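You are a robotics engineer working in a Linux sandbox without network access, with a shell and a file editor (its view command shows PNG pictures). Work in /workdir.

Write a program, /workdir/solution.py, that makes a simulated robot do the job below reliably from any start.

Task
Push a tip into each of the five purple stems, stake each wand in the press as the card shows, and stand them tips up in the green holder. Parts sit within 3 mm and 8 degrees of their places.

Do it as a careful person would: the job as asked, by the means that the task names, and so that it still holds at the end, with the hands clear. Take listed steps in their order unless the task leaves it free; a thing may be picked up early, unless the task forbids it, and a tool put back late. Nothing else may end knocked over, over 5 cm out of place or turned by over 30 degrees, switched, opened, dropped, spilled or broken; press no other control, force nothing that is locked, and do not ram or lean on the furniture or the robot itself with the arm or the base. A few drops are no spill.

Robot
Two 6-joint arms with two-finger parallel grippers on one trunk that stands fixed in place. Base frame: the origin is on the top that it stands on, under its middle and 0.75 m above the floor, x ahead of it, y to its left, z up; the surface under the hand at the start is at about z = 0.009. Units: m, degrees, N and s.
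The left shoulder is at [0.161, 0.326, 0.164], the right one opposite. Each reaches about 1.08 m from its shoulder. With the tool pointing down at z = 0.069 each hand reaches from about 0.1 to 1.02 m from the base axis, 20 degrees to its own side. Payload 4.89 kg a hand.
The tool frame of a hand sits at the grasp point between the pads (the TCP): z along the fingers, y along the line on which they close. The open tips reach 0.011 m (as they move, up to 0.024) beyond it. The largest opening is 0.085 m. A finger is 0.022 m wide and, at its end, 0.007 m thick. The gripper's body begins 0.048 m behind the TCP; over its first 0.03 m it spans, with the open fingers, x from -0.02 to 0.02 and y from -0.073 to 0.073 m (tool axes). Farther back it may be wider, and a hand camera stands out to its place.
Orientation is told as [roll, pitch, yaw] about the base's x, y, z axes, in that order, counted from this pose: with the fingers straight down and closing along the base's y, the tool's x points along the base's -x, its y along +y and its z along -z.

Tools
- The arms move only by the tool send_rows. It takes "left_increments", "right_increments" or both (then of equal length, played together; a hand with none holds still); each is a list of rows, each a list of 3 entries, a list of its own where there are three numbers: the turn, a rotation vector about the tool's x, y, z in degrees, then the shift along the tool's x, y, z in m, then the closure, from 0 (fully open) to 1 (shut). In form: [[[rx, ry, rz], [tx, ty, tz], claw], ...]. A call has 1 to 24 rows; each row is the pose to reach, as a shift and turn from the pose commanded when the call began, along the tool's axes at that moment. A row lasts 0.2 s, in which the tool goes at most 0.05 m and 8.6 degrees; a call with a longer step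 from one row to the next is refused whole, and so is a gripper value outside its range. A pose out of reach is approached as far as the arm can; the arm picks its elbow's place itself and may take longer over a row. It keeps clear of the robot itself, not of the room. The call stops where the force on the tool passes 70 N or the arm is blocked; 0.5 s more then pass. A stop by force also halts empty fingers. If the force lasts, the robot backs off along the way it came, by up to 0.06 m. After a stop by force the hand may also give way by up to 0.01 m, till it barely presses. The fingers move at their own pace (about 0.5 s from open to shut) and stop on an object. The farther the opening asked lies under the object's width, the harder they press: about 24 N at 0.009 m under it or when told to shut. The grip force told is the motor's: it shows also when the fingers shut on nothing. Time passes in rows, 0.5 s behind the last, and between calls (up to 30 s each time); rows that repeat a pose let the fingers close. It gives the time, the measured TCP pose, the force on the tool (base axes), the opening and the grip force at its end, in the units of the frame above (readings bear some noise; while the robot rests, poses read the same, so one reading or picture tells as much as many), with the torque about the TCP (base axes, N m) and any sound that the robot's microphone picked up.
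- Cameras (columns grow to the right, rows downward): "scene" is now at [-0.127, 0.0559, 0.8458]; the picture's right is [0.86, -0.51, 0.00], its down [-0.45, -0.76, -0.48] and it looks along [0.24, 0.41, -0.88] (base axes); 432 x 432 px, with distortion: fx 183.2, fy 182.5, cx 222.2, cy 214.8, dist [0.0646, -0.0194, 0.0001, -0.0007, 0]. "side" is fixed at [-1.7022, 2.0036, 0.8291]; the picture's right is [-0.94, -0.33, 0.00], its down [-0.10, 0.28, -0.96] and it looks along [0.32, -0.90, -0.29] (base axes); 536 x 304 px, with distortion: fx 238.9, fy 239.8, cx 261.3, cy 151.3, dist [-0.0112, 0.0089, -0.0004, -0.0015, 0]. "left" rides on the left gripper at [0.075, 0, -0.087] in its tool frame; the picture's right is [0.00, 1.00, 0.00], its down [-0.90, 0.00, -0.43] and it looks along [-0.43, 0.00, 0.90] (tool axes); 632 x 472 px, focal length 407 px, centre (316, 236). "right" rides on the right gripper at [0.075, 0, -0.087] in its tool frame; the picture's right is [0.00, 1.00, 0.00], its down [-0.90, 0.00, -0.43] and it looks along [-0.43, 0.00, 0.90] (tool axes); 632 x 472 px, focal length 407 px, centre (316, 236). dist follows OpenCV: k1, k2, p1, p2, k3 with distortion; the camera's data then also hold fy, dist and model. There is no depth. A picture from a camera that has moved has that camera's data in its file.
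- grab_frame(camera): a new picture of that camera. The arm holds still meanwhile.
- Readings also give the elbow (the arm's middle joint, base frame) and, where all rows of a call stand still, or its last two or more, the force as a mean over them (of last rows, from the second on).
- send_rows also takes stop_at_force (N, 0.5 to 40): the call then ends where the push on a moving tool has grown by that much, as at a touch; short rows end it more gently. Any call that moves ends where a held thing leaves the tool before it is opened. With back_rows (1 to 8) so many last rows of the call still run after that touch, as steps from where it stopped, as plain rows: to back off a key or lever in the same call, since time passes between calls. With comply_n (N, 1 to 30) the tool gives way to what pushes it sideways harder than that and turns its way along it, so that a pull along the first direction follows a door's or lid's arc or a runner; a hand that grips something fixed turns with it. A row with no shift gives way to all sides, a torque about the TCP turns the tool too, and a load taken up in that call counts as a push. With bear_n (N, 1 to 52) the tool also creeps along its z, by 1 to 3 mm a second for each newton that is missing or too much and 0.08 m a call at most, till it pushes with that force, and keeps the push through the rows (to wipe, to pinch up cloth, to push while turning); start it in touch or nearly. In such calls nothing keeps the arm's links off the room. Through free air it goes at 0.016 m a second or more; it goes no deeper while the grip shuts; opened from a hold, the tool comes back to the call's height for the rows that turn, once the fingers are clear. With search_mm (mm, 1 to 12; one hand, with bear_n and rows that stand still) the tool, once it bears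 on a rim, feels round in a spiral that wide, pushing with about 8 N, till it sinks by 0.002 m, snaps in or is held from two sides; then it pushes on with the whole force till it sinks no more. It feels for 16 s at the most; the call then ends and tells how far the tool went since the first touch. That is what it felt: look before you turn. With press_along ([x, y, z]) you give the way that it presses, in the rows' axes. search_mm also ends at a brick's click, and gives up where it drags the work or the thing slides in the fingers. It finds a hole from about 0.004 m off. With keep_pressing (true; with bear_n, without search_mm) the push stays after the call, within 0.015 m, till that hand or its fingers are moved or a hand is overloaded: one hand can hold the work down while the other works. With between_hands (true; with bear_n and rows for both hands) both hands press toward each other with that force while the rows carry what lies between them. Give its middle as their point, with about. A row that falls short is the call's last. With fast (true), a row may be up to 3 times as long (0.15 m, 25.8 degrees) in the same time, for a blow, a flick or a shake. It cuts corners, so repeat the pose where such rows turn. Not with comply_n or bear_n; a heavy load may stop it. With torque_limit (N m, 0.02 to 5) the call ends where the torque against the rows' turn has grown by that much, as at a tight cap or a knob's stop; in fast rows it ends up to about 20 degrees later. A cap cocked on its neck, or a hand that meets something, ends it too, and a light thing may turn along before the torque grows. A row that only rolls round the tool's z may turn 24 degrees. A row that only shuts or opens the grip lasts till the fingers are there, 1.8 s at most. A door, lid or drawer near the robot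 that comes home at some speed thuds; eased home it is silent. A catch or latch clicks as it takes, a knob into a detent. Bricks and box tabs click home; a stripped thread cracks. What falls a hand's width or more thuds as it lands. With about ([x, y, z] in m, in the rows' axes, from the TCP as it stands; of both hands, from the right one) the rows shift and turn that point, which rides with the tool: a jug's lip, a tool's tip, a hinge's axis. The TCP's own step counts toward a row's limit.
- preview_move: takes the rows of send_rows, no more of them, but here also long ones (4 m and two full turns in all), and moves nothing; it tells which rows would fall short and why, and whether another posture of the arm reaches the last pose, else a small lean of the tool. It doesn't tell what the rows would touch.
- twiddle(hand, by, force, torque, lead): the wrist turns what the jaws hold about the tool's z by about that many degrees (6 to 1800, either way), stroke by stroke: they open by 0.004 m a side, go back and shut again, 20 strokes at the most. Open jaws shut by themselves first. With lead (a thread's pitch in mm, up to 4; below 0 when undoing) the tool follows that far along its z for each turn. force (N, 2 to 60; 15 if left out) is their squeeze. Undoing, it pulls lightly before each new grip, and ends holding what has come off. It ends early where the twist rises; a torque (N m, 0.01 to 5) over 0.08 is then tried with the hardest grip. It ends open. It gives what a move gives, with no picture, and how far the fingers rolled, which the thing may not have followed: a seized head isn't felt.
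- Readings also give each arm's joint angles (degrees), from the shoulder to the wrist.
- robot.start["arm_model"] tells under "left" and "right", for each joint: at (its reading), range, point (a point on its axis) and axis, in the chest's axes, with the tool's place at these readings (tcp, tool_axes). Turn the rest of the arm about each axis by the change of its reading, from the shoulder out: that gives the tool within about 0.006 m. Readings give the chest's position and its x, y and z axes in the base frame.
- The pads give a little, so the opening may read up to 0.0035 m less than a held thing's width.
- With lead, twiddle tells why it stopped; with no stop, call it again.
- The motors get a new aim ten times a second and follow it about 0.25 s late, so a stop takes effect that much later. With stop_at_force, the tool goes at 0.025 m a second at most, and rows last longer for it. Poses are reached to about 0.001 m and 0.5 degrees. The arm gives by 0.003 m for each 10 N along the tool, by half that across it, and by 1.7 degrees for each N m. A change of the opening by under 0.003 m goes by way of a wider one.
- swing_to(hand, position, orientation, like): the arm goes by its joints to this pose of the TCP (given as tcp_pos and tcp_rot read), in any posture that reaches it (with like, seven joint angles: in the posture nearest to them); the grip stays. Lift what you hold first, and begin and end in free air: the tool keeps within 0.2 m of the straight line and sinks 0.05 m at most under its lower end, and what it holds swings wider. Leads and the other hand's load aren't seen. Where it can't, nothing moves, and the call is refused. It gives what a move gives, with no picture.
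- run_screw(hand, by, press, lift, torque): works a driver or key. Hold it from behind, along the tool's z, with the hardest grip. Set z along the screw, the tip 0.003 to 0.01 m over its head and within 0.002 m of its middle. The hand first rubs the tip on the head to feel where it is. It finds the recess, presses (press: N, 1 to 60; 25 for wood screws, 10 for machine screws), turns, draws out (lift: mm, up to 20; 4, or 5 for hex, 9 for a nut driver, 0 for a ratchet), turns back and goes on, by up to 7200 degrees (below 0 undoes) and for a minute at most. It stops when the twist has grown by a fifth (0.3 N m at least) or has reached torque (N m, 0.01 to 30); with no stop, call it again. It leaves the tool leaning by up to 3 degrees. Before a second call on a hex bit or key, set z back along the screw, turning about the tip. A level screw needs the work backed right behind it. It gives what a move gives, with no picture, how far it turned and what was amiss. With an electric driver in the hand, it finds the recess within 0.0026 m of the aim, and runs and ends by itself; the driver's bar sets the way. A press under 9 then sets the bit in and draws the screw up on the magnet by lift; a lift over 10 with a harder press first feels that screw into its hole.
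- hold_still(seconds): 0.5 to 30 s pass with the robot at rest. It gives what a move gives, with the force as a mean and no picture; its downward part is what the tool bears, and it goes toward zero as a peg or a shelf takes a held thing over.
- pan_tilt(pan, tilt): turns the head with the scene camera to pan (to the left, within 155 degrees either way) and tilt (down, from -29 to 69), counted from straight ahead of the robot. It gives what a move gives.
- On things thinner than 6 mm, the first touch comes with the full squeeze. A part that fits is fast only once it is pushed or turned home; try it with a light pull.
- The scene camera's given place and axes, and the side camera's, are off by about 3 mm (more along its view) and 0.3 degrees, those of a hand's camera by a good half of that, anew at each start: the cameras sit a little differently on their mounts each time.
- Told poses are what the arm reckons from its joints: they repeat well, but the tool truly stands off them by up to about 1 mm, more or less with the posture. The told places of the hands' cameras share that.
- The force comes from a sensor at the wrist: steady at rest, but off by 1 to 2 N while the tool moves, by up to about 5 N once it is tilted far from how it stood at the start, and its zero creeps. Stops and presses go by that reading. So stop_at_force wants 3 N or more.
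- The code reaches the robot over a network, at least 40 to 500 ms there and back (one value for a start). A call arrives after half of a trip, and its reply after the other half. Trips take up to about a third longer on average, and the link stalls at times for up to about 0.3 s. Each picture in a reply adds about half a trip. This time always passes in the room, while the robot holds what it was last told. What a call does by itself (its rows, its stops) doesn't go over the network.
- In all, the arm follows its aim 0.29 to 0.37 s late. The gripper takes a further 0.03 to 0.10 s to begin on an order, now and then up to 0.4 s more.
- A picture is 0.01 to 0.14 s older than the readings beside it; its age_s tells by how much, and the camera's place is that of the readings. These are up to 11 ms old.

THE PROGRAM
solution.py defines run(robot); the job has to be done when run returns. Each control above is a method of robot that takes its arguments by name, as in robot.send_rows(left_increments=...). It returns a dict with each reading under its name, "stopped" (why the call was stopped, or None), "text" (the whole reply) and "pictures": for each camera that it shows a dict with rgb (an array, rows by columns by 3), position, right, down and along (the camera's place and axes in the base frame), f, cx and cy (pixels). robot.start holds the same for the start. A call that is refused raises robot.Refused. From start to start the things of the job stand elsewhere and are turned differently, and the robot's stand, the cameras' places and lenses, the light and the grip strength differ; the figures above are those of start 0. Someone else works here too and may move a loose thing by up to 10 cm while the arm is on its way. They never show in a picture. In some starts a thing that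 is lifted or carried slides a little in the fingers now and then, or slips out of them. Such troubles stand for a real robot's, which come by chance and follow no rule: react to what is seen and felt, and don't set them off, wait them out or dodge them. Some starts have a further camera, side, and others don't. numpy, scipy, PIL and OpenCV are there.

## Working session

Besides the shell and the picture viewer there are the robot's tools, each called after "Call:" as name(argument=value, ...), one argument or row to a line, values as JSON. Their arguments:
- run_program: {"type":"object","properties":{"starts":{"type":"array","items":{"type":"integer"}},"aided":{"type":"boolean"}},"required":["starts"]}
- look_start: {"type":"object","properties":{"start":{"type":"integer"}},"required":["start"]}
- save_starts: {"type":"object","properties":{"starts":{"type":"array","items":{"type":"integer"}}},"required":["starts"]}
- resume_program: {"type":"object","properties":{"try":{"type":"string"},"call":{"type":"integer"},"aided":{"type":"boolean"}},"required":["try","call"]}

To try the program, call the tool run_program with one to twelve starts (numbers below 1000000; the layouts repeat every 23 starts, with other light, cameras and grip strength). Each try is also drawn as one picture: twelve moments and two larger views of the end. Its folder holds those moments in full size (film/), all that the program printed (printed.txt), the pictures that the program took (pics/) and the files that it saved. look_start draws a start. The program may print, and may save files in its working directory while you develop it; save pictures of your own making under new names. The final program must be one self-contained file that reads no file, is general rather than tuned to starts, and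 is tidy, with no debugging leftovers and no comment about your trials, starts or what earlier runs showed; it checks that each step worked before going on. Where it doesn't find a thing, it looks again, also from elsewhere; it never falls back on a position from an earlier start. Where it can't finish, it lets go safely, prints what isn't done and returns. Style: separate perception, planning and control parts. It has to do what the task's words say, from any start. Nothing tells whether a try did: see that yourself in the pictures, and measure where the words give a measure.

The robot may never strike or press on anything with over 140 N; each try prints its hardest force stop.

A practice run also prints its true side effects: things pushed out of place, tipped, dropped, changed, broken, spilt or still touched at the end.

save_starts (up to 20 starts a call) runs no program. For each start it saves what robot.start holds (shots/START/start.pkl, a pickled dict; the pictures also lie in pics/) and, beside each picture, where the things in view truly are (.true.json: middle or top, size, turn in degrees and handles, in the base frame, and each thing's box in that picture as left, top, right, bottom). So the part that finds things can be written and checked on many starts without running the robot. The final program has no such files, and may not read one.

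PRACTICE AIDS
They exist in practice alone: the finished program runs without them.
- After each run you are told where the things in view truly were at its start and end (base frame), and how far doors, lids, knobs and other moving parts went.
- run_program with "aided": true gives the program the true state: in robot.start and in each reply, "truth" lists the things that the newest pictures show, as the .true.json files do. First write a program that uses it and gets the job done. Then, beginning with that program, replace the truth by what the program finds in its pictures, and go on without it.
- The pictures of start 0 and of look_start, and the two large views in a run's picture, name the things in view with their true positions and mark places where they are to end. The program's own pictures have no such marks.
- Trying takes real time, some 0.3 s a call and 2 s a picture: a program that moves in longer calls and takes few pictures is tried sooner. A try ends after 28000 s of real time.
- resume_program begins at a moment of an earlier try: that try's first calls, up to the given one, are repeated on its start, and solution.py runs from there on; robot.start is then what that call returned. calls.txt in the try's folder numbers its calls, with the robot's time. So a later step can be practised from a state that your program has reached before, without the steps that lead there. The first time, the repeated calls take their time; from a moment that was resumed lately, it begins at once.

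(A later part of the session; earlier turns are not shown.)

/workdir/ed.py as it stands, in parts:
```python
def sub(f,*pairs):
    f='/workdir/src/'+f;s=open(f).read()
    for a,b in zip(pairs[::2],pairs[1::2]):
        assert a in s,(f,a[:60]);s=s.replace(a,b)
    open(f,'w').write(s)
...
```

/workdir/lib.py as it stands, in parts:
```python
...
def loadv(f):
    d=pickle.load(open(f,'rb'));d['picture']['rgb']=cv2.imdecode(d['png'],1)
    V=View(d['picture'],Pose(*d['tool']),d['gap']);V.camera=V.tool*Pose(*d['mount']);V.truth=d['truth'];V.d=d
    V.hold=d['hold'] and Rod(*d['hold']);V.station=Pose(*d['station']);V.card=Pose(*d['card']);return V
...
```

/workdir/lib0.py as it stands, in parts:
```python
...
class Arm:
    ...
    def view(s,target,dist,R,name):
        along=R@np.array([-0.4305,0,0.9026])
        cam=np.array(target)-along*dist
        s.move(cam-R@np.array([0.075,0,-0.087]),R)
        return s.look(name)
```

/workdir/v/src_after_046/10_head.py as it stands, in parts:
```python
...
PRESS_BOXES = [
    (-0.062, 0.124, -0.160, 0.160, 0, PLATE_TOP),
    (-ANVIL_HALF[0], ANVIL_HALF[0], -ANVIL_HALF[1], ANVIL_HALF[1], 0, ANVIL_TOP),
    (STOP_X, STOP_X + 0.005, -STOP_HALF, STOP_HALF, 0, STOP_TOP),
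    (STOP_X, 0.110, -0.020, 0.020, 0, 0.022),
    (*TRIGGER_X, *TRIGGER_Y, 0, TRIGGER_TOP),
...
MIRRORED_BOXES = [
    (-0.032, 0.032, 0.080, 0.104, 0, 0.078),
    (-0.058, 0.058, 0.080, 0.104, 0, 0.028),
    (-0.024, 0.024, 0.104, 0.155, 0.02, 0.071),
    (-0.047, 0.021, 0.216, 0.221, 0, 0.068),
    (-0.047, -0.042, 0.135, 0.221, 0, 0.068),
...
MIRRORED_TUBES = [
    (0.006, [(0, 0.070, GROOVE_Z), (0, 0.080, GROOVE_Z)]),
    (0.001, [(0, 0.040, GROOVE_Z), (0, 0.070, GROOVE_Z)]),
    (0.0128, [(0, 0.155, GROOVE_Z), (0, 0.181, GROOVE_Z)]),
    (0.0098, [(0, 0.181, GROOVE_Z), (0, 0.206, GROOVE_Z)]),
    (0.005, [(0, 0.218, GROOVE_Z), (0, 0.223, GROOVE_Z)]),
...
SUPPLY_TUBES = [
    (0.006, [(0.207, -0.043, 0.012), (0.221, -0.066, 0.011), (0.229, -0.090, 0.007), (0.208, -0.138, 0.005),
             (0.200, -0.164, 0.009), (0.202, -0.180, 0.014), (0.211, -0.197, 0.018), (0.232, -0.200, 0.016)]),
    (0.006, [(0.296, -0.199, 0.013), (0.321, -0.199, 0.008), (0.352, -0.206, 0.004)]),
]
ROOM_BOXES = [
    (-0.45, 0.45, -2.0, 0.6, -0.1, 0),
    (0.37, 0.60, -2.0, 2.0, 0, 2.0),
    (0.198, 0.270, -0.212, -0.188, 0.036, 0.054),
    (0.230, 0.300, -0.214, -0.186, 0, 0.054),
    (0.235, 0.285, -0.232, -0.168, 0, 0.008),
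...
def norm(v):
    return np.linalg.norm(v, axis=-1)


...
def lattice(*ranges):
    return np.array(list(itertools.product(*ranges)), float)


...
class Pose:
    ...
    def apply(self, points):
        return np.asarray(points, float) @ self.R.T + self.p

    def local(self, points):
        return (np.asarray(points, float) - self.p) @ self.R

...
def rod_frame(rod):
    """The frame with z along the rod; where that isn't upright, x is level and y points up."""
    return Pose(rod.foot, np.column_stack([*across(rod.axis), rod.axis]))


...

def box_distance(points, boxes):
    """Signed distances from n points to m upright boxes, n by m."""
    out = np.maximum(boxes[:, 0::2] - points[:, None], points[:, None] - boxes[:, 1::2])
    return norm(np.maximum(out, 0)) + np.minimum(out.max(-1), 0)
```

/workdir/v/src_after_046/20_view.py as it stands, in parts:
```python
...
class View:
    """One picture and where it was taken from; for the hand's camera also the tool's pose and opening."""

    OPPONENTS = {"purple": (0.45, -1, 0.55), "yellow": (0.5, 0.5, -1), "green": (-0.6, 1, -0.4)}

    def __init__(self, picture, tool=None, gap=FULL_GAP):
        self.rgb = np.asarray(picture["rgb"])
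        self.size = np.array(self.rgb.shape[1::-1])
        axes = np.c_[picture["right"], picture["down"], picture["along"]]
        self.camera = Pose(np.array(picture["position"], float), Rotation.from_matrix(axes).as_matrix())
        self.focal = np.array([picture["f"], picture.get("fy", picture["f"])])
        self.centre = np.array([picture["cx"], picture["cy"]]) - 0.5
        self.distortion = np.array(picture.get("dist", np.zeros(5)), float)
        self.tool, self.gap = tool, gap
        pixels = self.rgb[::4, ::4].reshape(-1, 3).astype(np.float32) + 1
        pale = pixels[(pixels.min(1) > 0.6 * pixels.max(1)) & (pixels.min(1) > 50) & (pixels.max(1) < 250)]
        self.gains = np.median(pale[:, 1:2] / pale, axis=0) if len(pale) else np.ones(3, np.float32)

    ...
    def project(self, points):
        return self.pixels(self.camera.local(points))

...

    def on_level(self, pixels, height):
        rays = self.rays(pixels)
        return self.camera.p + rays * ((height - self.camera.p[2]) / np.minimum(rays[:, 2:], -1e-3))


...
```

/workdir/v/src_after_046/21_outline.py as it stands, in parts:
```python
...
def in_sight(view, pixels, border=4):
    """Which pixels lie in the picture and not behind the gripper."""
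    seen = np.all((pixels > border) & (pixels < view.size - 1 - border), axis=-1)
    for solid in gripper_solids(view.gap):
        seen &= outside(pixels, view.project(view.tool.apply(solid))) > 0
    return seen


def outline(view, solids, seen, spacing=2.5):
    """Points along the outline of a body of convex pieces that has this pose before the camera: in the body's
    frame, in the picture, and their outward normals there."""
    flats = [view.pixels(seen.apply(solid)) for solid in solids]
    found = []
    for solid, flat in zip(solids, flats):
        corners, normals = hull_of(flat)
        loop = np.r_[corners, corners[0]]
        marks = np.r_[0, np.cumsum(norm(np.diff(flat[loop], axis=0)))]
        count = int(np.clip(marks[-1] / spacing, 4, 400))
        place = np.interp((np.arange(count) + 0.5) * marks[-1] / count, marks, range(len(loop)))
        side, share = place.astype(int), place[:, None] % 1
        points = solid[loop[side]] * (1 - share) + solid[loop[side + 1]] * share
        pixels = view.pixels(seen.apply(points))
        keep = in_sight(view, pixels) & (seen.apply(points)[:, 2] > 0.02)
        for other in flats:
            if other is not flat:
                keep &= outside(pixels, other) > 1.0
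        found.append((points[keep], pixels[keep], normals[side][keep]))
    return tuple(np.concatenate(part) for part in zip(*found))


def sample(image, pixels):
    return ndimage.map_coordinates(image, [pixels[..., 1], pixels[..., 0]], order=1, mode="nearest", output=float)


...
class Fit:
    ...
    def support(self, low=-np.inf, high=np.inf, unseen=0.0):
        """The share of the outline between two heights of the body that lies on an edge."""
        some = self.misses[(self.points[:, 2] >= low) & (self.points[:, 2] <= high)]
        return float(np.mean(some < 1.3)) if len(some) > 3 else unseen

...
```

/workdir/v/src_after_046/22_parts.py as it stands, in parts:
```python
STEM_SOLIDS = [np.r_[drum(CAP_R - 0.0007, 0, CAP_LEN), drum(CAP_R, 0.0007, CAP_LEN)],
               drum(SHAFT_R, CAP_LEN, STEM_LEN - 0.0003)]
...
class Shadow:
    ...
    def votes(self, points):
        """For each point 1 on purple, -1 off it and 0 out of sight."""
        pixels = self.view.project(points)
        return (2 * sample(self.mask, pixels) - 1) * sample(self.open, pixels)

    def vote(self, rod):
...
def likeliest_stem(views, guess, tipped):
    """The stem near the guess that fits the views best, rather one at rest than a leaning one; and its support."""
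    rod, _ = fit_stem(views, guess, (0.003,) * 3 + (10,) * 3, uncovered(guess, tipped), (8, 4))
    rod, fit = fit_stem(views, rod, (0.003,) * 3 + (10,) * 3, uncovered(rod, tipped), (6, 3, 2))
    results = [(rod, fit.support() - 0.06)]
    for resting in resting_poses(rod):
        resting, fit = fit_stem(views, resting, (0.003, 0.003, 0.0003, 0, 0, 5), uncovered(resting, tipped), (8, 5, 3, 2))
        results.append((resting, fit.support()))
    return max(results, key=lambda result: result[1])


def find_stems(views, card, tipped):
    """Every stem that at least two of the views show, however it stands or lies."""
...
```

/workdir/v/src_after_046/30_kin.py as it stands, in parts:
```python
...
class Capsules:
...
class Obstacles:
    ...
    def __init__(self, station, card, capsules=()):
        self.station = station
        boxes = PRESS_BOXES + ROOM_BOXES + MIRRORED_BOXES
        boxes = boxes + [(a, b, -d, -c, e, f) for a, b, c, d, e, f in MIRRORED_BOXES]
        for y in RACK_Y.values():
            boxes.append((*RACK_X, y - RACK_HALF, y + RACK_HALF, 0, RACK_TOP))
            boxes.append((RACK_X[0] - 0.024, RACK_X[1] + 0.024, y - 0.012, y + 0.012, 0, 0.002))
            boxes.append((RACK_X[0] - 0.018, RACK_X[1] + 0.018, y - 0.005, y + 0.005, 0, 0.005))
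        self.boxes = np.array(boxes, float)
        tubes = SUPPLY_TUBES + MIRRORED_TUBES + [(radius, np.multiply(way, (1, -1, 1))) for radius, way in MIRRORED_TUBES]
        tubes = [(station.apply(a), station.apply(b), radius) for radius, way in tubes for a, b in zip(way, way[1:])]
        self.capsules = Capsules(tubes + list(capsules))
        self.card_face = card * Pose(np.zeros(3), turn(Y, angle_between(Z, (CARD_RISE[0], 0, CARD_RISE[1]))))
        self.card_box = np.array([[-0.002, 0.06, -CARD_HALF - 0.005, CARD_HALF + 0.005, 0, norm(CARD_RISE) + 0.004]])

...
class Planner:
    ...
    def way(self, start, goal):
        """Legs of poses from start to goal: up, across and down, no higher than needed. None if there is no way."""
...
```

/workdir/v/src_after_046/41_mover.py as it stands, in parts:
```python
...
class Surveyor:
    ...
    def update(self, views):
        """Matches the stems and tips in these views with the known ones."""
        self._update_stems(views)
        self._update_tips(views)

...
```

```bash
cd /workdir; cat > x.py <<'E'
from ed import *
# ---- fixtures as shared geometry
sub('10_head.py','''def box_distance(points, boxes):''','''def press_boxes():
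    return PRESS_BOXES + MIRRORED_BOXES + [(a, b, -d, -c, e, f) for a, b, c, d, e, f in MIRRORED_BOXES]


def press_tubes(station):
    """Capsules (start, end, radius) round the pins, the cylinders and the hoses."""
    tubes = SUPPLY_TUBES + MIRRORED_TUBES + [(radius, np.multiply(way, (1, -1, 1))) for radius, way in MIRRORED_TUBES]
    return [(station.apply(a), station.apply(b), radius) for radius, way in tubes for a, b in zip(way, way[1:])]


def box_distance(points, boxes):''')
sub('30_kin.py','''        boxes = PRESS_BOXES + ROOM_BOXES + MIRRORED_BOXES
        boxes = boxes + [(a, b, -d, -c, e, f) for a, b, c, d, e, f in MIRRORED_BOXES]
''','''        boxes = press_boxes() + ROOM_BOXES
''','''        tubes = SUPPLY_TUBES + MIRRORED_TUBES + [(radius, np.multiply(way, (1, -1, 1))) for radius, way in MIRRORED_TUBES]
        tubes = [(station.apply(a), station.apply(b), radius) for radius, way in tubes for a, b in zip(way, way[1:])]
        self.capsules = Capsules(tubes + list(capsules))
''','''        self.capsules = Capsules(press_tubes(station) + list(capsules))
''')
# ---- occlusion
sub('20_view.py','''        self.tool, self.gap = tool, gap
''','''        self.tool, self.gap, self.depth = tool, gap, None
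''','''    def on_level(self''','''    def screen(self, station):
        """Notes for a coarse grid of pixels how far one sees there before the press or its hoses come in the way."""
        columns, rows = (np.arange(0, size + self.COARSE, self.COARSE) for size in self.size)
        rays, eye = self.rays(lattice(rows, columns)[:, ::-1]), self.camera.p
        depth, slowness = np.full(len(rays), 9.0), 1 / (rays @ station.R + 1e-12)
        for box in press_boxes():
            ends = (np.reshape(box, (3, 2)).T - station.local(eye))[:, None] * slowness
            near, far = ends.min(0).max(-1), ends.max(0).min(-1)
            depth = np.where((0 < near) & (near < far), np.minimum(depth, near), depth)
        for start, end, radius in press_tubes(station):
            for centre in np.linspace(start, end, 2 + int(norm(end - start) / 0.006)) - eye:
                near = rays @ centre
                depth = np.where((0 < near) & (centre @ centre - near ** 2 < radius ** 2), np.minimum(depth, near), depth)
        self.depth = depth.reshape(len(rows), len(columns))
        return self

    def unscreened(self, seen):
        """Which of the points, given in the camera's frame, don't lie behind the press or its hoses."""
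        if self.depth is None:
            return np.ones(seen.shape[:-1], bool)
        cells = np.round(np.clip(self.pixels(seen), 0, self.size) / self.COARSE).astype(int)
        return norm(seen) < self.depth[cells[..., 1], cells[..., 0]] + 0.008

    def on_level(self''','''"green": (-0.6, 1, -0.4)}
''','''"green": (-0.6, 1, -0.4)}
    COARSE = 4
''')
sub('21_outline.py','keep = in_sight(view, pixels) & (seen.apply(points)[:, 2] > 0.02)','keep = in_sight(view, pixels) & (seen.apply(points)[:, 2] > 0.02) & view.unscreened(seen.apply(points))')
sub('22_parts.py','''        pixels = self.view.project(points)
        return (2 * sample(self.mask, pixels) - 1) * sample(self.open, pixels)
''','''        seen = self.view.camera.local(points)
        pixels = self.view.pixels(seen)
        return (2 * sample(self.mask, pixels) - 1) * sample(self.open, pixels) * self.view.unscreened(seen)
''','''    results = [(rod, fit.support() - 0.06)]
''','''    sunk = rod_frame(rod).apply(np.concatenate(STEM_SOLIDS))[:, 2].min() < -0.003
    results = [(rod, 0 if sunk else fit.support() - 0.06)]
''')
sub('41_mover.py','''        """Matches the stems and tips in these views with the known ones."""
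''','''        """Matches the stems and tips in these views with the known ones."""
        views = [view.screen(self.world.station) for view in views]
''')
E
python3 x.py; cat > x.py <<'E'
from ov import *
import lib
fs=[f for f in sorted(glob.glob('runs/046_start10/v*.pkl')) if 40<int(f[-7:-4])<62 or 146<int(f[-7:-4])<165]
print([f[-7:-4] for f in fs])
lib.log=lambda *a: print(*a)
for i in range(0,len(fs)-2,3):
    vs=[loadv(f) for f in fs[i:i+3]];t=time.time()
    for v in vs: v.screen(v.station)
    print(fs[i],time.time()-t);print(len(find_stems(vs,vs[0].card,False)))
ims=[]
for f in fs[:4]:
    V=loadv(f).screen(V.station if 0 else loadv(f).station);d=cv2.resize((V.depth<5).astype(np.uint8),None,fx=4,fy=4,interpolation=cv2.INTER_NEAREST)[2:474,2:634]
    D=cv2.resize(V.depth,None,fx=4,fy=4,interpolation=cv2.INTER_NEAREST)[2:474,2:634];e=(ndimage.maximum_filter(D,2)-D)>0.012
    im=V.rgb[:,:,::-1].copy();e|=(D-ndimage.minimum_filter(D,2))>0.012;im[e]=(0,255,0);ims.append(im)
cv2.imwrite('v/a.png',np.vstack([np.hstack(ims[:2]),np.hstack(ims[2:4])]))
E
python3 x.py; grep ^tip p1.txt | awk '{n++} /NO/{f++} /LATE/{l++} /FREE/{r++} END{print n,"fail",f,"late",l,"free",r}'
```

```text
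['042', '044', '046', '048', '050', '052', '054', '056', '058', '060', '147', '150', '152', '154', '156', '158', '160', '164']
runs/046_start10/v042.pkl 0.4177255630493164
   stem? [0.2678 0.8056 0.0108] [0. 0. 1.] 0.99 [0.9 0.8 0.9]
   stem? [0.2907 0.8341 0.0004] [0. 0. 1.] 0.91 [0.8 0.7 0.6]
   stem? [0.2899 0.6916 0.0055] [-0.21  0.14  0.97] 0.23 [ 1.   0.1 -0.3]
   stem? [ 0.2882  0.692  -0.    ] [0. 0. 1.] 0.22 [ 1.   0.3 -0.2]
   stem? [0.1739 0.844  0.0004] [0. 0. 1.] 0.96 [0. 1. 1.]
   stem? [0.2142 0.914  0.009 ] [-0.52  0.85  0.  ] 0.69 [0.2 1.  0. ]
   stem? [ 0.292   0.6922 -0.    ] [0. 0. 1.] 0.22 [ 0.4  0.2 -0.3]
3
runs/046_start10/v048.pkl 0.6039707660675049
   stem? [0.1739 0.8437 0.0003] [0. 0. 1.] 0.97 [1.  1.  0.8]
   stem? [0.2678 0.8054 0.0108] [0. 0. 1.] 0.96 [0.9 0.8 0.9]
   stem? [0.2907 0.834  0.0004] [0. 0. 1.] 0.92 [0.8 0.7 0.9]
   stem? [0.2879 0.6918 0.    ] [0. 0. 1.] 0.29 [1.  0.3 0.1]
   stem? [0.2879 0.6918 0.    ] [0. 0. 1.] 0.27 [1.  0.3 0.1]
   stem? [0.2903 0.6925 0.    ] [0. 0. 1.] 0.22 [ 1.   0.2 -0.2]
   stem? [0.2879 0.7024 0.0089] [ 0.09 -0.98  0.17] 0.79 [0.7 0.5 0.6]
4
runs/046_start10/v054.pkl 0.37877893447875977
   stem? [0.2685 0.8057 0.0107] [0. 0. 1.] 0.99 [0.7 0.9 0.7]
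   stem? [0.2915 0.8344 0.0001] [0. 0. 1.] 0.8 [0.8 0.1 0.9]
   stem? [0.1741 0.8442 0.0001] [0. 0. 1.] 0.96 [1.  0.7 0.6]
   stem? [0.2122 0.9183 0.0001] [0. 0. 1.] 1.0 [0. 1. 1.]
4
runs/046_start10/v060.pkl 0.5015606880187988
   stem? [0.2683 0.8052 0.0105] [0. 0. 1.] 0.8 [1.  0.8 0.8]
   stem? [0.3527 0.805  0.0106] [0. 0. 1.] 1.0 [-1.   1.   0.9]
   stem? [0.289  0.6911 0.    ] [0. 0. 1.] 0.77 [0.  0.9 0.2]
3
runs/046_start10/v152.pkl 0.5843000411987305
   stem? [0.3525 0.8049 0.0103] [0. 0. 1.] 0.97 [0.9 0.7 1. ]
   stem? [0.3103 0.805  0.0105] [0. 0. 1.] 1.0 [0.8 0.8 0.9]
   stem? [0.2678 0.8053 0.0107] [0. 0. 1.] 1.0 [0.7 0.8 0.8]
   stem? [0.2282 0.804  0.0191] [-0.96  0.26  0.  ] 0.44 [ 0.8  0.  -0.3]
   stem? [ 0.2893  0.6945 -0.    ] [0. 0. 1.] 0.21 [0.2 0.  0.9]
3
runs/046_start10/v158.pkl 0.5683498382568359
   stem? [0.2886 0.7027 0.0088] [ 0.08 -0.98  0.16] 0.75 [1.  0.3 1. ]
   stem? [0.3522 0.8047 0.0102] [0. 0. 1.] 0.92 [1.  0.8 0. ]
   stem? [0.3101 0.8048 0.0104] [0. 0. 1.] 0.85 [0.8 0.8 0. ]
   stem? [0.2674 0.8053 0.0104] [0. 0. 1.] 0.96 [0.7 0.8 0. ]
4
14 fail  late 1 free 10
```

View /workdir/v/a.png

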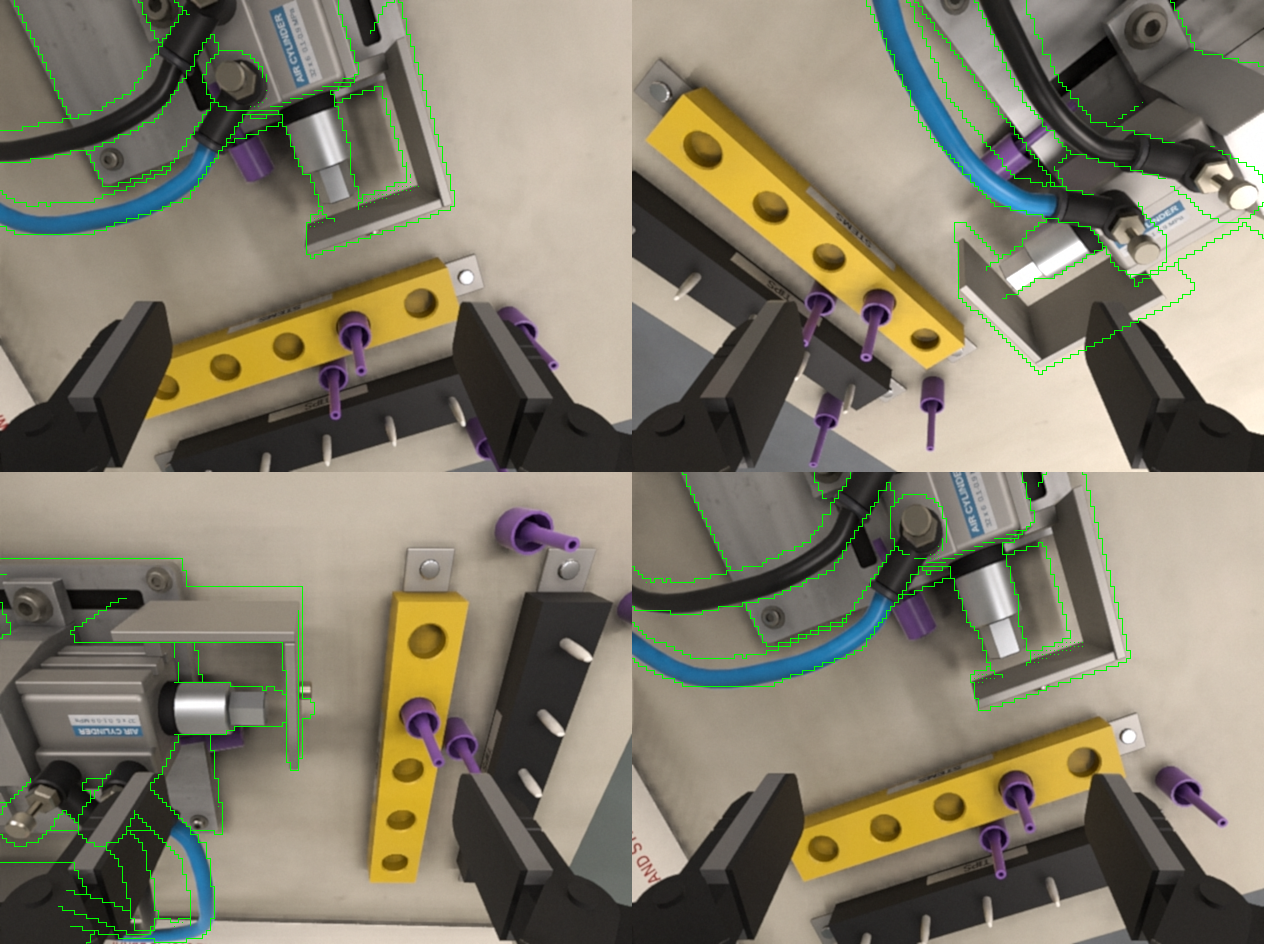

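```bash
cd /workdir && wc -l src/* && cat src/10_head.py src/20_view.py src/21_outline.py
```

```text
   229 src/10_head.py
   118 src/20_view.py
   182 src/21_outline.py
   293 src/22_parts.py
   320 src/30_kin.py
   167 src/31_grips.py
   172 src/32_world.py
   102 src/40_hand.py
   187 src/41_mover.py
   218 src/42_skills.py
   159 src/50_job.py
  2147 total
"""Tip, stake and rack five lip-gloss wands.

Parts: dimensions, geometry, perception, planning, control, the job.
Lengths are in metres; angles are in degrees unless they are joint angles.
"""
import contextlib
import copy
import functools
import itertools
from dataclasses import dataclass, field
from typing import Callable

import cv2
import numpy as np
from scipy import ndimage
from scipy.optimize import linear_sum_assignment
from scipy.spatial.transform import Rotation

# ======================================================================
# Dimensions
# ======================================================================

X, Y, Z = np.eye(3)
WANDS = 5

# A stem is a cap with a hollow shaft; a tip is a head on a shank.
CAP_R, CAP_LEN = 0.009, 0.021
SHAFT_R, STEM_LEN = 0.00275, 0.054
HEAD_R, HEAD_LEN = 0.0027, 0.022
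SHANK_R, SHANK_LEN = 0.0012, 0.006
TIP_LEN = HEAD_LEN + SHANK_LEN
WAND_LEN = STEM_LEN + HEAD_LEN

# The station in its own frame: origin on the bench under the anvil, x toward the stop.
RACK_Y = {"yellow": 0.285, "black": 0.355, "green": -0.285}
HOLE_X = -0.024 + 0.042 * np.arange(WANDS)
RACK_X, RACK_HALF, RACK_TOP = (-0.045, 0.165), 0.017, 0.020
HOLE_R, HOLE_FLOOR = 0.0100, 0.011
PLATE_TOP, ANVIL_HALF, ANVIL_TOP = 0.010, (0.009, 0.040), 0.051
GROOVE_Y, GROOVE_Z, GROOVE_HALF = 0.015, 0.0457, 0.0037
STOP_X, STOP_HALF, STOP_TOP = 0.0255, 0.022, 0.065
TRIGGER_X, TRIGGER_Y, TRIGGER_TOP = (-0.049, -0.025), (-0.021, 0.027), 0.037
BENCH_EDGE = 0.43
LEVELS = (0, PLATE_TOP, RACK_TOP)
CARD_FOOT, CARD_HALF, CARD_RISE = (0.25, 0.225), 0.18, (0.137, 0.238)
CARD_LINE = (0.008, 0.164, 0.0245)  # the left end of its red line, from the middle of its foot

# Boxes are (x0, x1, y0, y1, z0, z1); tubes are (radius, points).
PRESS_BOXES = [
    (-0.062, 0.124, -0.160, 0.160, 0, PLATE_TOP),
    (-ANVIL_HALF[0], ANVIL_HALF[0], -ANVIL_HALF[1], ANVIL_HALF[1], 0, ANVIL_TOP),
    (STOP_X, STOP_X + 0.005, -STOP_HALF, STOP_HALF, 0, STOP_TOP),
    (STOP_X, 0.110, -0.020, 0.020, 0, 0.022),
    (*TRIGGER_X, *TRIGGER_Y, 0, TRIGGER_TOP),
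    (0.168, 0.248, -0.035, 0.035, 0, 0.042),
]
MIRRORED_BOXES = [
    (-0.032, 0.032, 0.080, 0.104, 0, 0.078),
    (-0.058, 0.058, 0.080, 0.104, 0, 0.028),
    (-0.024, 0.024, 0.104, 0.155, 0.02, 0.071),
    (-0.047, 0.021, 0.216, 0.221, 0, 0.068),
    (-0.047, -0.042, 0.135, 0.221, 0, 0.068),
]
MIRRORED_TUBES = [
    (0.006, [(0, 0.070, GROOVE_Z), (0, 0.080, GROOVE_Z)]),
    (0.001, [(0, 0.040, GROOVE_Z), (0, 0.070, GROOVE_Z)]),
    (0.0128, [(0, 0.155, GROOVE_Z), (0, 0.181, GROOVE_Z)]),
    (0.0098, [(0, 0.181, GROOVE_Z), (0, 0.206, GROOVE_Z)]),
    (0.005, [(0, 0.218, GROOVE_Z), (0, 0.223, GROOVE_Z)]),
    (0.009, [(0.019, 0.115, 0.07), (0.019, 0.115, 0.102)]),
    (0.009, [(0.019, 0.146, 0.07), (0.019, 0.146, 0.102)]),
    (0.006, [(0.019, 0.146, 0.080), (0.057, 0.171, 0.085), (0.093, 0.171, 0.087), (0.126, 0.162, 0.078),
             (0.150, 0.143, 0.067), (0.176, 0.100, 0.050), (0.191, 0.065, 0.036), (0.197, 0.035, 0.026)]),
    (0.006, [(0.019, 0.115, 0.080), (0.056, 0.140, 0.084), (0.078, 0.142, 0.088), (0.107, 0.137, 0.085),
             (0.132, 0.127, 0.074), (0.151, 0.103, 0.059), (0.167, 0.071, 0.040), (0.177, 0.035, 0.026)]),
]
SUPPLY_TUBES = [
    (0.006, [(0.207, -0.043, 0.012), (0.221, -0.066, 0.011), (0.229, -0.090, 0.007), (0.208, -0.138, 0.005),
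             (0.200, -0.164, 0.009), (0.202, -0.180, 0.014), (0.211, -0.197, 0.018), (0.232, -0.200, 0.016)]),
    (0.006, [(0.296, -0.199, 0.013), (0.321, -0.199, 0.008), (0.352, -0.206, 0.004)]),
]
ROOM_BOXES = [
    (-0.45, 0.45, -2.0, 0.6, -0.1, 0),
    (0.37, 0.60, -2.0, 2.0, 0, 2.0),
    (0.198, 0.270, -0.212, -0.188, 0.036, 0.054),
    (0.230, 0.300, -0.214, -0.186, 0, 0.054),
    (0.235, 0.285, -0.232, -0.168, 0, 0.008),
    (-0.09, 0.25, -1.2, -0.32, 0, 0.030),
    (-0.07, 0.18, -1.2, -0.48, 0, 0.090),
    (0.20, 0.40, -1.2, -0.47, 0, 0.300),
]

# The gripper.
FULL_GAP = 0.085
PAD_HALF, PAD_THICK, PAD_LEN = 0.011, 0.007, 0.0375
TOOL_DOWN = np.diag([-1.0, 1.0, -1.0])


# ======================================================================
# Geometry
# ======================================================================

def norm(v):
    return np.linalg.norm(v, axis=-1)


def unit(v):
    v = np.asarray(v, float)
    return v / np.maximum(norm(v), 1e-12)[..., None]


def lattice(*ranges):
    return np.array(list(itertools.product(*ranges)), float)


def heading(angle):
    return np.array([np.cos(np.radians(angle)), np.sin(np.radians(angle)), 0.0])


def bearing_of(v):
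    return np.degrees(np.arctan2(v[1], v[0]))


def turn(axis, angle):
    return Rotation.from_rotvec(unit(axis) * np.radians(angle)).as_matrix()


def angle_between(a, b):
    return np.degrees(np.arccos(np.clip(unit(a) @ unit(b), -1, 1)))


def across(axis):
    """Two unit vectors square to the axis and to each other; the first is level unless the axis is upright."""
    first = unit(np.cross(axis, X) if abs(axis[2]) > 0.9 else np.cross(Z, axis))
    return first, np.cross(axis, first)


@dataclass(frozen=True, eq=False)
class Pose:
    p: np.ndarray
    R: np.ndarray

    def apply(self, points):
        return np.asarray(points, float) @ self.R.T + self.p

    def local(self, points):
        return (np.asarray(points, float) - self.p) @ self.R

    def inverse(self):
        return Pose(-self.p @ self.R, self.R.T)

    def __mul__(self, other):
        return Pose(self.apply(other.p), self.R @ other.R)

    def shifted(self, shift):
        return Pose(self.p + shift, self.R)

    def rotvec(self):
        return Rotation.from_matrix(self.R).as_rotvec(degrees=True)

    @staticmethod
    def of(numbers):
        """From a shift and a rotation vector."""
        return Pose(np.array(numbers[:3], float), Rotation.from_rotvec(numbers[3:], degrees=True).as_matrix())


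def between(start, goal, share):
    twist = Rotation.from_rotvec(share * (start.inverse() * goal).rotvec(), degrees=True)
    return Pose(start.p + share * (goal.p - start.p), start.R @ twist.as_matrix())


def straight_line(start, goal, step=0.006):
    return [between(start, goal, share) for share in np.linspace(0, 1, 2 + int(norm(goal.p - start.p) / step))]


@dataclass(frozen=True, eq=False)
class Rod:
    """Where a stem, a tip or a wand is: the middle of its lower end, and the way it points."""
    foot: np.ndarray
    axis: np.ndarray

    def at(self, length):
        return self.foot + np.multiply.outer(length, self.axis)

    def moved(self, pose):
        return Rod(pose.apply(self.foot), pose.R @ self.axis)

    @property
    def lean(self):
        return angle_between(self.axis, Z)


def rod_frame(rod):
    """The frame with z along the rod; where that isn't upright, x is level and y points up."""
    return Pose(rod.foot, np.column_stack([*across(rod.axis), rod.axis]))


CAMERA_MOUNT = Pose(np.array([0.075, 0.0, -0.087]), turn(Y, -25.5) @ turn(Z, 90))


def finger_reach(gap):
    """How far the finger ends lie beyond the TCP at this opening."""
    return np.sqrt(0.0575 ** 2 - (gap / 2 - 0.0057) ** 2) - 0.033


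def segment_distance(points, starts, ends):
    """Distances from n points to m segments, n by m."""
    along = ends - starts
    offset = points[:, None] - starts
    share = np.clip((offset * along).sum(-1) / np.maximum((along * along).sum(-1), 1e-12), 0, 1)
    return norm(offset - share[..., None] * along)


def press_boxes():
    return PRESS_BOXES + MIRRORED_BOXES + [(a, b, -d, -c, e, f) for a, b, c, d, e, f in MIRRORED_BOXES]


def press_tubes(station):
    """Capsules (start, end, radius) round the pins, the cylinders and the hoses."""
    tubes = SUPPLY_TUBES + MIRRORED_TUBES + [(radius, np.multiply(way, (1, -1, 1))) for radius, way in MIRRORED_TUBES]
    return [(station.apply(a), station.apply(b), radius) for radius, way in tubes for a, b in zip(way, way[1:])]


def box_distance(points, boxes):
    """Signed distances from n points to m upright boxes, n by m."""
    out = np.maximum(boxes[:, 0::2] - points[:, None], points[:, None] - boxes[:, 1::2])
    return norm(np.maximum(out, 0)) + np.minimum(out.max(-1), 0)


# ======================================================================
# Perception
# ======================================================================

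class View:
    """One picture and where it was taken from; for the hand's camera also the tool's pose and opening."""

    OPPONENTS = {"purple": (0.45, -1, 0.55), "yellow": (0.5, 0.5, -1), "green": (-0.6, 1, -0.4)}
    COARSE = 4

    def __init__(self, picture, tool=None, gap=FULL_GAP):
        self.rgb = np.asarray(picture["rgb"])
        self.size = np.array(self.rgb.shape[1::-1])
        axes = np.c_[picture["right"], picture["down"], picture["along"]]
        self.camera = Pose(np.array(picture["position"], float), Rotation.from_matrix(axes).as_matrix())
        self.focal = np.array([picture["f"], picture.get("fy", picture["f"])])
        self.centre = np.array([picture["cx"], picture["cy"]]) - 0.5
        self.distortion = np.array(picture.get("dist", np.zeros(5)), float)
        self.tool, self.gap, self.depth = tool, gap, None
        pixels = self.rgb[::4, ::4].reshape(-1, 3).astype(np.float32) + 1
        pale = pixels[(pixels.min(1) > 0.6 * pixels.max(1)) & (pixels.min(1) > 50) & (pixels.max(1) < 250)]
        self.gains = np.median(pale[:, 1:2] / pale, axis=0) if len(pale) else np.ones(3, np.float32)

    def from_tool(self):
        """The same view in the tool's frame."""
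        view = copy.copy(self)
        view.tool, view.camera = Pose.of(np.zeros(6)), self.tool.inverse() * self.camera
        return view

    def balanced(self):
        return cv2.GaussianBlur(self.rgb * self.gains, (0, 0), 0.7)

    def strength(self, colour):
        """How much of the colour each pixel has, on a scale that mixes evenly across an edge."""
        if colour == "white":
            return self.balanced().min(-1)
        return self.balanced() @ np.float32(self.OPPONENTS[colour])

    def mask(self, colour):
        red, green, blue = np.moveaxis(self.balanced(), -1, 0)
        lead, share = {"purple": (np.minimum(1.6 * (red - green), blue - green), 0.028),
                       "yellow": (np.minimum(red, green) - blue, 0.16),
                       "green": (green - np.maximum(red, blue), 0.08),
                       "red": (red - green - 1.5 * np.abs(green - blue), 0.05)}[colour]
        return lead > share * (red + green + blue) + 3.5

    def pixels(self, seen):
        """Where points given in the camera's frame lie in a picture without distortion."""
        return self.centre + self.focal * seen[..., :2] / np.maximum(seen[..., 2:], 1e-3)

    def project(self, points):
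        return self.pixels(self.camera.local(points))

    def rays(self, pixels):
        flat = ((np.asarray(pixels, float) - self.centre) / self.focal).reshape(-1, 1, 2)
        flat = cv2.undistortPoints(flat, np.eye(3), self.distortion)[:, 0]
        return unit(np.c_[flat, np.ones(len(flat))] @ self.camera.R.T)

    def screen(self, station):
        """Notes for a coarse grid of pixels how far one sees there before the press or its hoses come in the way."""
        columns, rows = (np.arange(0, size + self.COARSE, self.COARSE) for size in self.size)
        rays, eye = self.rays(lattice(rows, columns)[:, ::-1]), self.camera.p
        depth, slowness = np.full(len(rays), 9.0), 1 / (rays @ station.R + 1e-12)
        for box in press_boxes():
            ends = (np.reshape(box, (3, 2)).T - station.local(eye))[:, None] * slowness
            near, far = ends.min(0).max(-1), ends.max(0).min(-1)
            depth = np.where((0 < near) & (near < far), np.minimum(depth, near), depth)
        for start, end, radius in press_tubes(station):
            for centre in np.linspace(start, end, 2 + int(norm(end - start) / 0.006)) - eye:
                near = rays @ centre
                depth = np.where((0 < near) & (centre @ centre - near ** 2 < radius ** 2), np.minimum(depth, near), depth)
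        self.depth = depth.reshape(len(rows), len(columns))
        return self

    def unscreened(self, seen):
        """Which of the points, given in the camera's frame, don't lie behind the press or its hoses."""
        if self.depth is None:
            return np.ones(seen.shape[:-1], bool)
        cells = np.round(np.clip(self.pixels(seen), 0, self.size) / self.COARSE).astype(int)
        return norm(seen) < self.depth[cells[..., 1], cells[..., 0]] + 0.008

    def on_level(self, pixels, height):
        rays = self.rays(pixels)
        return self.camera.p + rays * ((height - self.camera.p[2]) / np.minimum(rays[:, 2:], -1e-3))


def blobs(mask, least):
    """The pixels (column, row) of each patch that has at least so many."""
    labels, _ = ndimage.label(mask)
    patches = [np.argwhere(labels[box] == k)[:, ::-1] + (box[1].start, box[0].start)
               for k, box in enumerate(ndimage.find_objects(labels), 1)]
    return [patch for patch in patches if len(patch) >= least]


def sight_station(views):
    """The station's rough pose from the longest green and yellow bars on the bench, or None."""
    bars = {}
    for view, colour in itertools.product(views, ("green", "yellow")):
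        for patch in blobs(ndimage.binary_closing(view.mask(colour), iterations=2), 40):
            points = view.on_level(patch, 0.7 * RACK_TOP)
            along = np.linalg.eigh(np.cov(points.T))[1][:, -1]
            along *= np.sign(along[0])
            axes = np.c_[along, np.cross(Z, along), Z]
            low, high = np.percentile(points @ axes, [1, 99], axis=0)
            length, width = (high - low)[:2]
            if 0.10 < length < 0.25 and 0.02 < width < min(0.065, length / 2.5) and norm(points[0]) < 1.2:
                bars.setdefault(colour, []).append((abs(length - np.ptp(RACK_X)), axes @ (low + high) / 2, along))
    best = {colour: min(found, key=lambda bar: bar[0]) for colour, found in bars.items()}
    if not best:
        return None
    colour = min(best, key=lambda name: best[name][0])
    _, middle, along = best[colour]
    if len(best) == 2 and max(bar[0] for bar in best.values()) < 0.02:
        along = unit(np.cross(best["yellow"][1] - best["green"][1], Z))
    axes = np.c_[along, np.cross(Z, along), Z]
    return Pose((middle - axes @ (np.mean(RACK_X), RACK_Y[colour], 0)) * (1, 1, 0), axes)


def block(x, y, z):
    return lattice(x, y, z)


def drum(radius, low, high):
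    """Corners of a many-sided prism round the z axis."""
    ring = radius * np.array([heading(angle) for angle in range(0, 360, 10)])
    return np.r_[ring + low * Z, ring + high * Z]


def gripper_solids(gap):
    """Convex pieces round what the gripper hides from its own camera, in the tool's frame."""
    end, inner = finger_reach(gap), gap / 2
    pad = block((-PAD_HALF, PAD_HALF), (inner + 0.001, inner + PAD_THICK + 0.001), (end - PAD_LEN, end + 0.001))
    back = block((-0.009, 0.009), (inner + 0.002, inner + 0.016), (end - 0.055, end - 0.005))
    links = np.r_[block((-0.016, 0.016), (inner + 0.001, inner + 0.034), (end - 0.055, end - 0.037)),
                  block((-0.020, 0.020), (0.008, 0.068 + 0.11 * gap), [-0.072])]
    return [solid * (1, side, 1) for solid in (pad, back, links) for side in (1, -1)]


def hull_of(pixels):
    """Indices of the convex hull's corners, and the outward normals of the sides that follow them."""
    corners = cv2.convexHull(pixels.astype(np.float32), returnPoints=False)[:, 0]
    sides = unit(pixels[np.roll(corners, -1)] - pixels[corners])
    normals = sides[:, ::-1] * (1, -1)
    return corners, normals * np.sign(((pixels[corners] - pixels.mean(0)) * normals).sum())


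def outside(points, pixels):
    """How far the points lie outside the convex hull of the pixels."""
    corners, normals = hull_of(pixels)
    return (points @ normals.T - (pixels[corners] * normals).sum(1)).max(-1)


def in_sight(view, pixels, border=4):
    """Which pixels lie in the picture and not behind the gripper."""
    seen = np.all((pixels > border) & (pixels < view.size - 1 - border), axis=-1)
    for solid in gripper_solids(view.gap):
        seen &= outside(pixels, view.project(view.tool.apply(solid))) > 0
    return seen


def outline(view, solids, seen, spacing=2.5):
    """Points along the outline of a body of convex pieces that has this pose before the camera: in the body's
    frame, in the picture, and their outward normals there."""
    flats = [view.pixels(seen.apply(solid)) for solid in solids]
    found = []
    for solid, flat in zip(solids, flats):
        corners, normals = hull_of(flat)
        loop = np.r_[corners, corners[0]]
        marks = np.r_[0, np.cumsum(norm(np.diff(flat[loop], axis=0)))]
        count = int(np.clip(marks[-1] / spacing, 4, 400))
        place = np.interp((np.arange(count) + 0.5) * marks[-1] / count, marks, range(len(loop)))
        side, share = place.astype(int), place[:, None] % 1
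        points = solid[loop[side]] * (1 - share) + solid[loop[side + 1]] * share
        pixels = view.pixels(seen.apply(points))
        keep = in_sight(view, pixels) & (seen.apply(points)[:, 2] > 0.02) & view.unscreened(seen.apply(points))
        for other in flats:
            if other is not flat:
                keep &= outside(pixels, other) > 1.0
        found.append((points[keep], pixels[keep], normals[side][keep]))
    return tuple(np.concatenate(part) for part in zip(*found))


def sample(image, pixels):
    return ndimage.map_coordinates(image, [pixels[..., 1], pixels[..., 0]], order=1, mode="nearest", output=float)


def find_edges(image, pixels, normals, reach):
    """Along each normal, where the image falls most steeply: how far out that is, and by how much a pixel."""
    steps = np.arange(-reach - 2, reach + 2.1, 0.5)
    profiles = sample(image, pixels[:, None] + steps[:, None] * normals[:, None])
    fall = -2 * ndimage.gaussian_filter1d(profiles, 1.4, axis=1, order=1, mode="nearest")
    peak = 4 + np.argmax(fall[:, 4:-4], axis=1)
    before, at, after = (fall[np.arange(len(peak)), peak + k] for k in (-1, 0, 1))
    offsets = steps[peak] + 0.25 * (after - before) / np.maximum(2 * at - before - after, 1e-6)
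    return np.clip(offsets, -reach, reach), at * (at >= np.maximum(before, after))


@dataclass
class Fit:
    """The fitted values, the points of the body's outline that were looked for, and by how many pixels
    each misses an edge."""
    values: np.ndarray
    points: np.ndarray
    misses: np.ndarray

    def support(self, low=-np.inf, high=np.inf, unseen=0.0):
        """The share of the outline between two heights of the body that lies on an edge."""
        some = self.misses[(self.points[:, 2] >= low) & (self.points[:, 2] <= high)]
        return float(np.mean(some < 1.3)) if len(some) > 3 else unseen

    def error(self):
        """From 0 for a long outline that lies on its edges to 4 for none."""
        return float(np.mean(np.minimum(np.r_[self.misses, [2] * 4], 2) ** 2))


def fit_outline(views, colour, solids, place, spread, reaches=(8, 4, 2.5, 2), shown=None):
    """The values for which place(values, view), the body's pose before the camera, lays its outline on the
    colour's edges. The values are expected to lie within about the spread of zero.
    shown(points) tells which points of the body can be seen."""
    spread = np.asarray(spread, float)
    images = [view.strength(colour) for view in views]
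    scaled = np.zeros(len(spread) + 1)
    for reach in reaches:
        matches = []
        for view, image in zip(views, images):
            points, pixels, normals = outline(view, solids, place(scaled[:-1] * spread, view))
            if shown is not None:
                points, pixels, normals = (part[shown(points)] for part in (points, pixels, normals))
            offsets, falls = find_edges(image, pixels, normals, reach)
            matches.append((view, points, pixels + offsets[:, None] * normals, normals, falls))
        trust = np.clip(np.concatenate([match[-1] for match in matches]) / 4 - 0.4, 0, 1)
        if trust.sum() < 8:
            return Fit(scaled[:-1] * spread, np.concatenate([match[1] for match in matches]), trust + np.inf)

        def misses(guess):
            return np.concatenate([
                ((view.pixels(place(guess[:-1] * spread, view).apply(points)) - edges) * normals).sum(1)
                for view, points, edges, normals, _ in matches]) + 0.15 * guess[-1]

        for _ in range(4):
            miss = misses(scaled)
            slopes = np.array([misses(scaled + 0.01 * step) - miss for step in np.eye(len(scaled))]) / 0.01
            weights = trust / (1 + (miss / (0.3 * reach)) ** 2)
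            scaled -= np.linalg.solve(slopes * weights @ slopes.T + np.eye(len(scaled)), slopes * weights @ miss + scaled)
    FITS.append((matches, misses(scaled), trust, scaled[-1] * 0.15))  # dev
    del FITS[:-3]  # dev
    return Fit(scaled[:-1] * spread, np.concatenate([match[1] for match in matches]),
               np.where(trust > 0, np.abs(misses(scaled)), np.inf))


FITS = []  # dev
RACK_SOLIDS = [block(RACK_X, (-RACK_HALF, RACK_HALF), (0, RACK_TOP))]
GROOVE_BANKS = [block((-ANVIL_HALF[0], ANVIL_HALF[0]), sides, [ANVIL_TOP])
                for sides in ((0.0025, GROOVE_Y - GROOVE_HALF), (GROOVE_Y + GROOVE_HALF, ANVIL_HALF[1]))]


def on_rack_top(points):
    return points[:, 2] > RACK_TOP - 1e-4


def before_trigger(points):
    """Which edges of the anvil stand out against the black trigger."""
    return (points[:, 0] < -0.003) & (points[:, 1] < TRIGGER_Y[1] - 0.003)


def level_pose(values):
    """From a shift and a turn about the vertical."""
    return Pose(np.array(values[:3]), turn(Z, values[3]))


def fit_fixture(views, name, guess, spread, reaches):
    """The pose of a rack, or of the press, and the support for it."""
    def place(values, view):
        return view.camera.inverse() * guess * level_pose(values)

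    if name == "press":
        fit = fit_outline(views, "white", GROOVE_BANKS, place, spread, reaches, before_trigger)
    else:
        fit = fit_outline(views, name, RACK_SOLIDS, place, spread, reaches, on_rack_top)
    return guess * level_pose(fit.values), fit.support()


def calibrate(views, rack, turn_spread):
    """The camera's pose on the tool and the yellow rack's pose, from views of the rack from all round."""
    def place(values, view):
        return (view.tool * CAMERA_MOUNT * Pose.of(values[:6])).inverse() * rack * level_pose(values[6:])

    spread = (0.002, 0.002, 0.003, 0.3, 0.3, 0.3, 0.01, 0.01, 0.0003, turn_spread)
    fit = fit_outline(views, "yellow", RACK_SOLIDS, place, spread, (16, 8, 4, 2.5, 2))
    return CAMERA_MOUNT * Pose.of(fit.values[:6]), rack * level_pose(fit.values[6:]), fit.support()


def fixture_shift(view, station, name):
    """How far a rack or the press seems to lie off its place in this view; the arm's posture makes the difference."""
    guess = station * Pose(RACK_Y.get(name, 0) * Y, np.eye(3))
    pose, support = fit_fixture([view], name, guess, (0.001, 0.001, 0.00002, 0.01), (5, 3, 2))
    log("   shift", name, ((pose.p - guess.p) * 1000).round(2), round(support, 2))  # dev
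    return (pose.p - guess.p) * (support > 0.6 and norm(pose.p - guess.p) < 0.0016)
```

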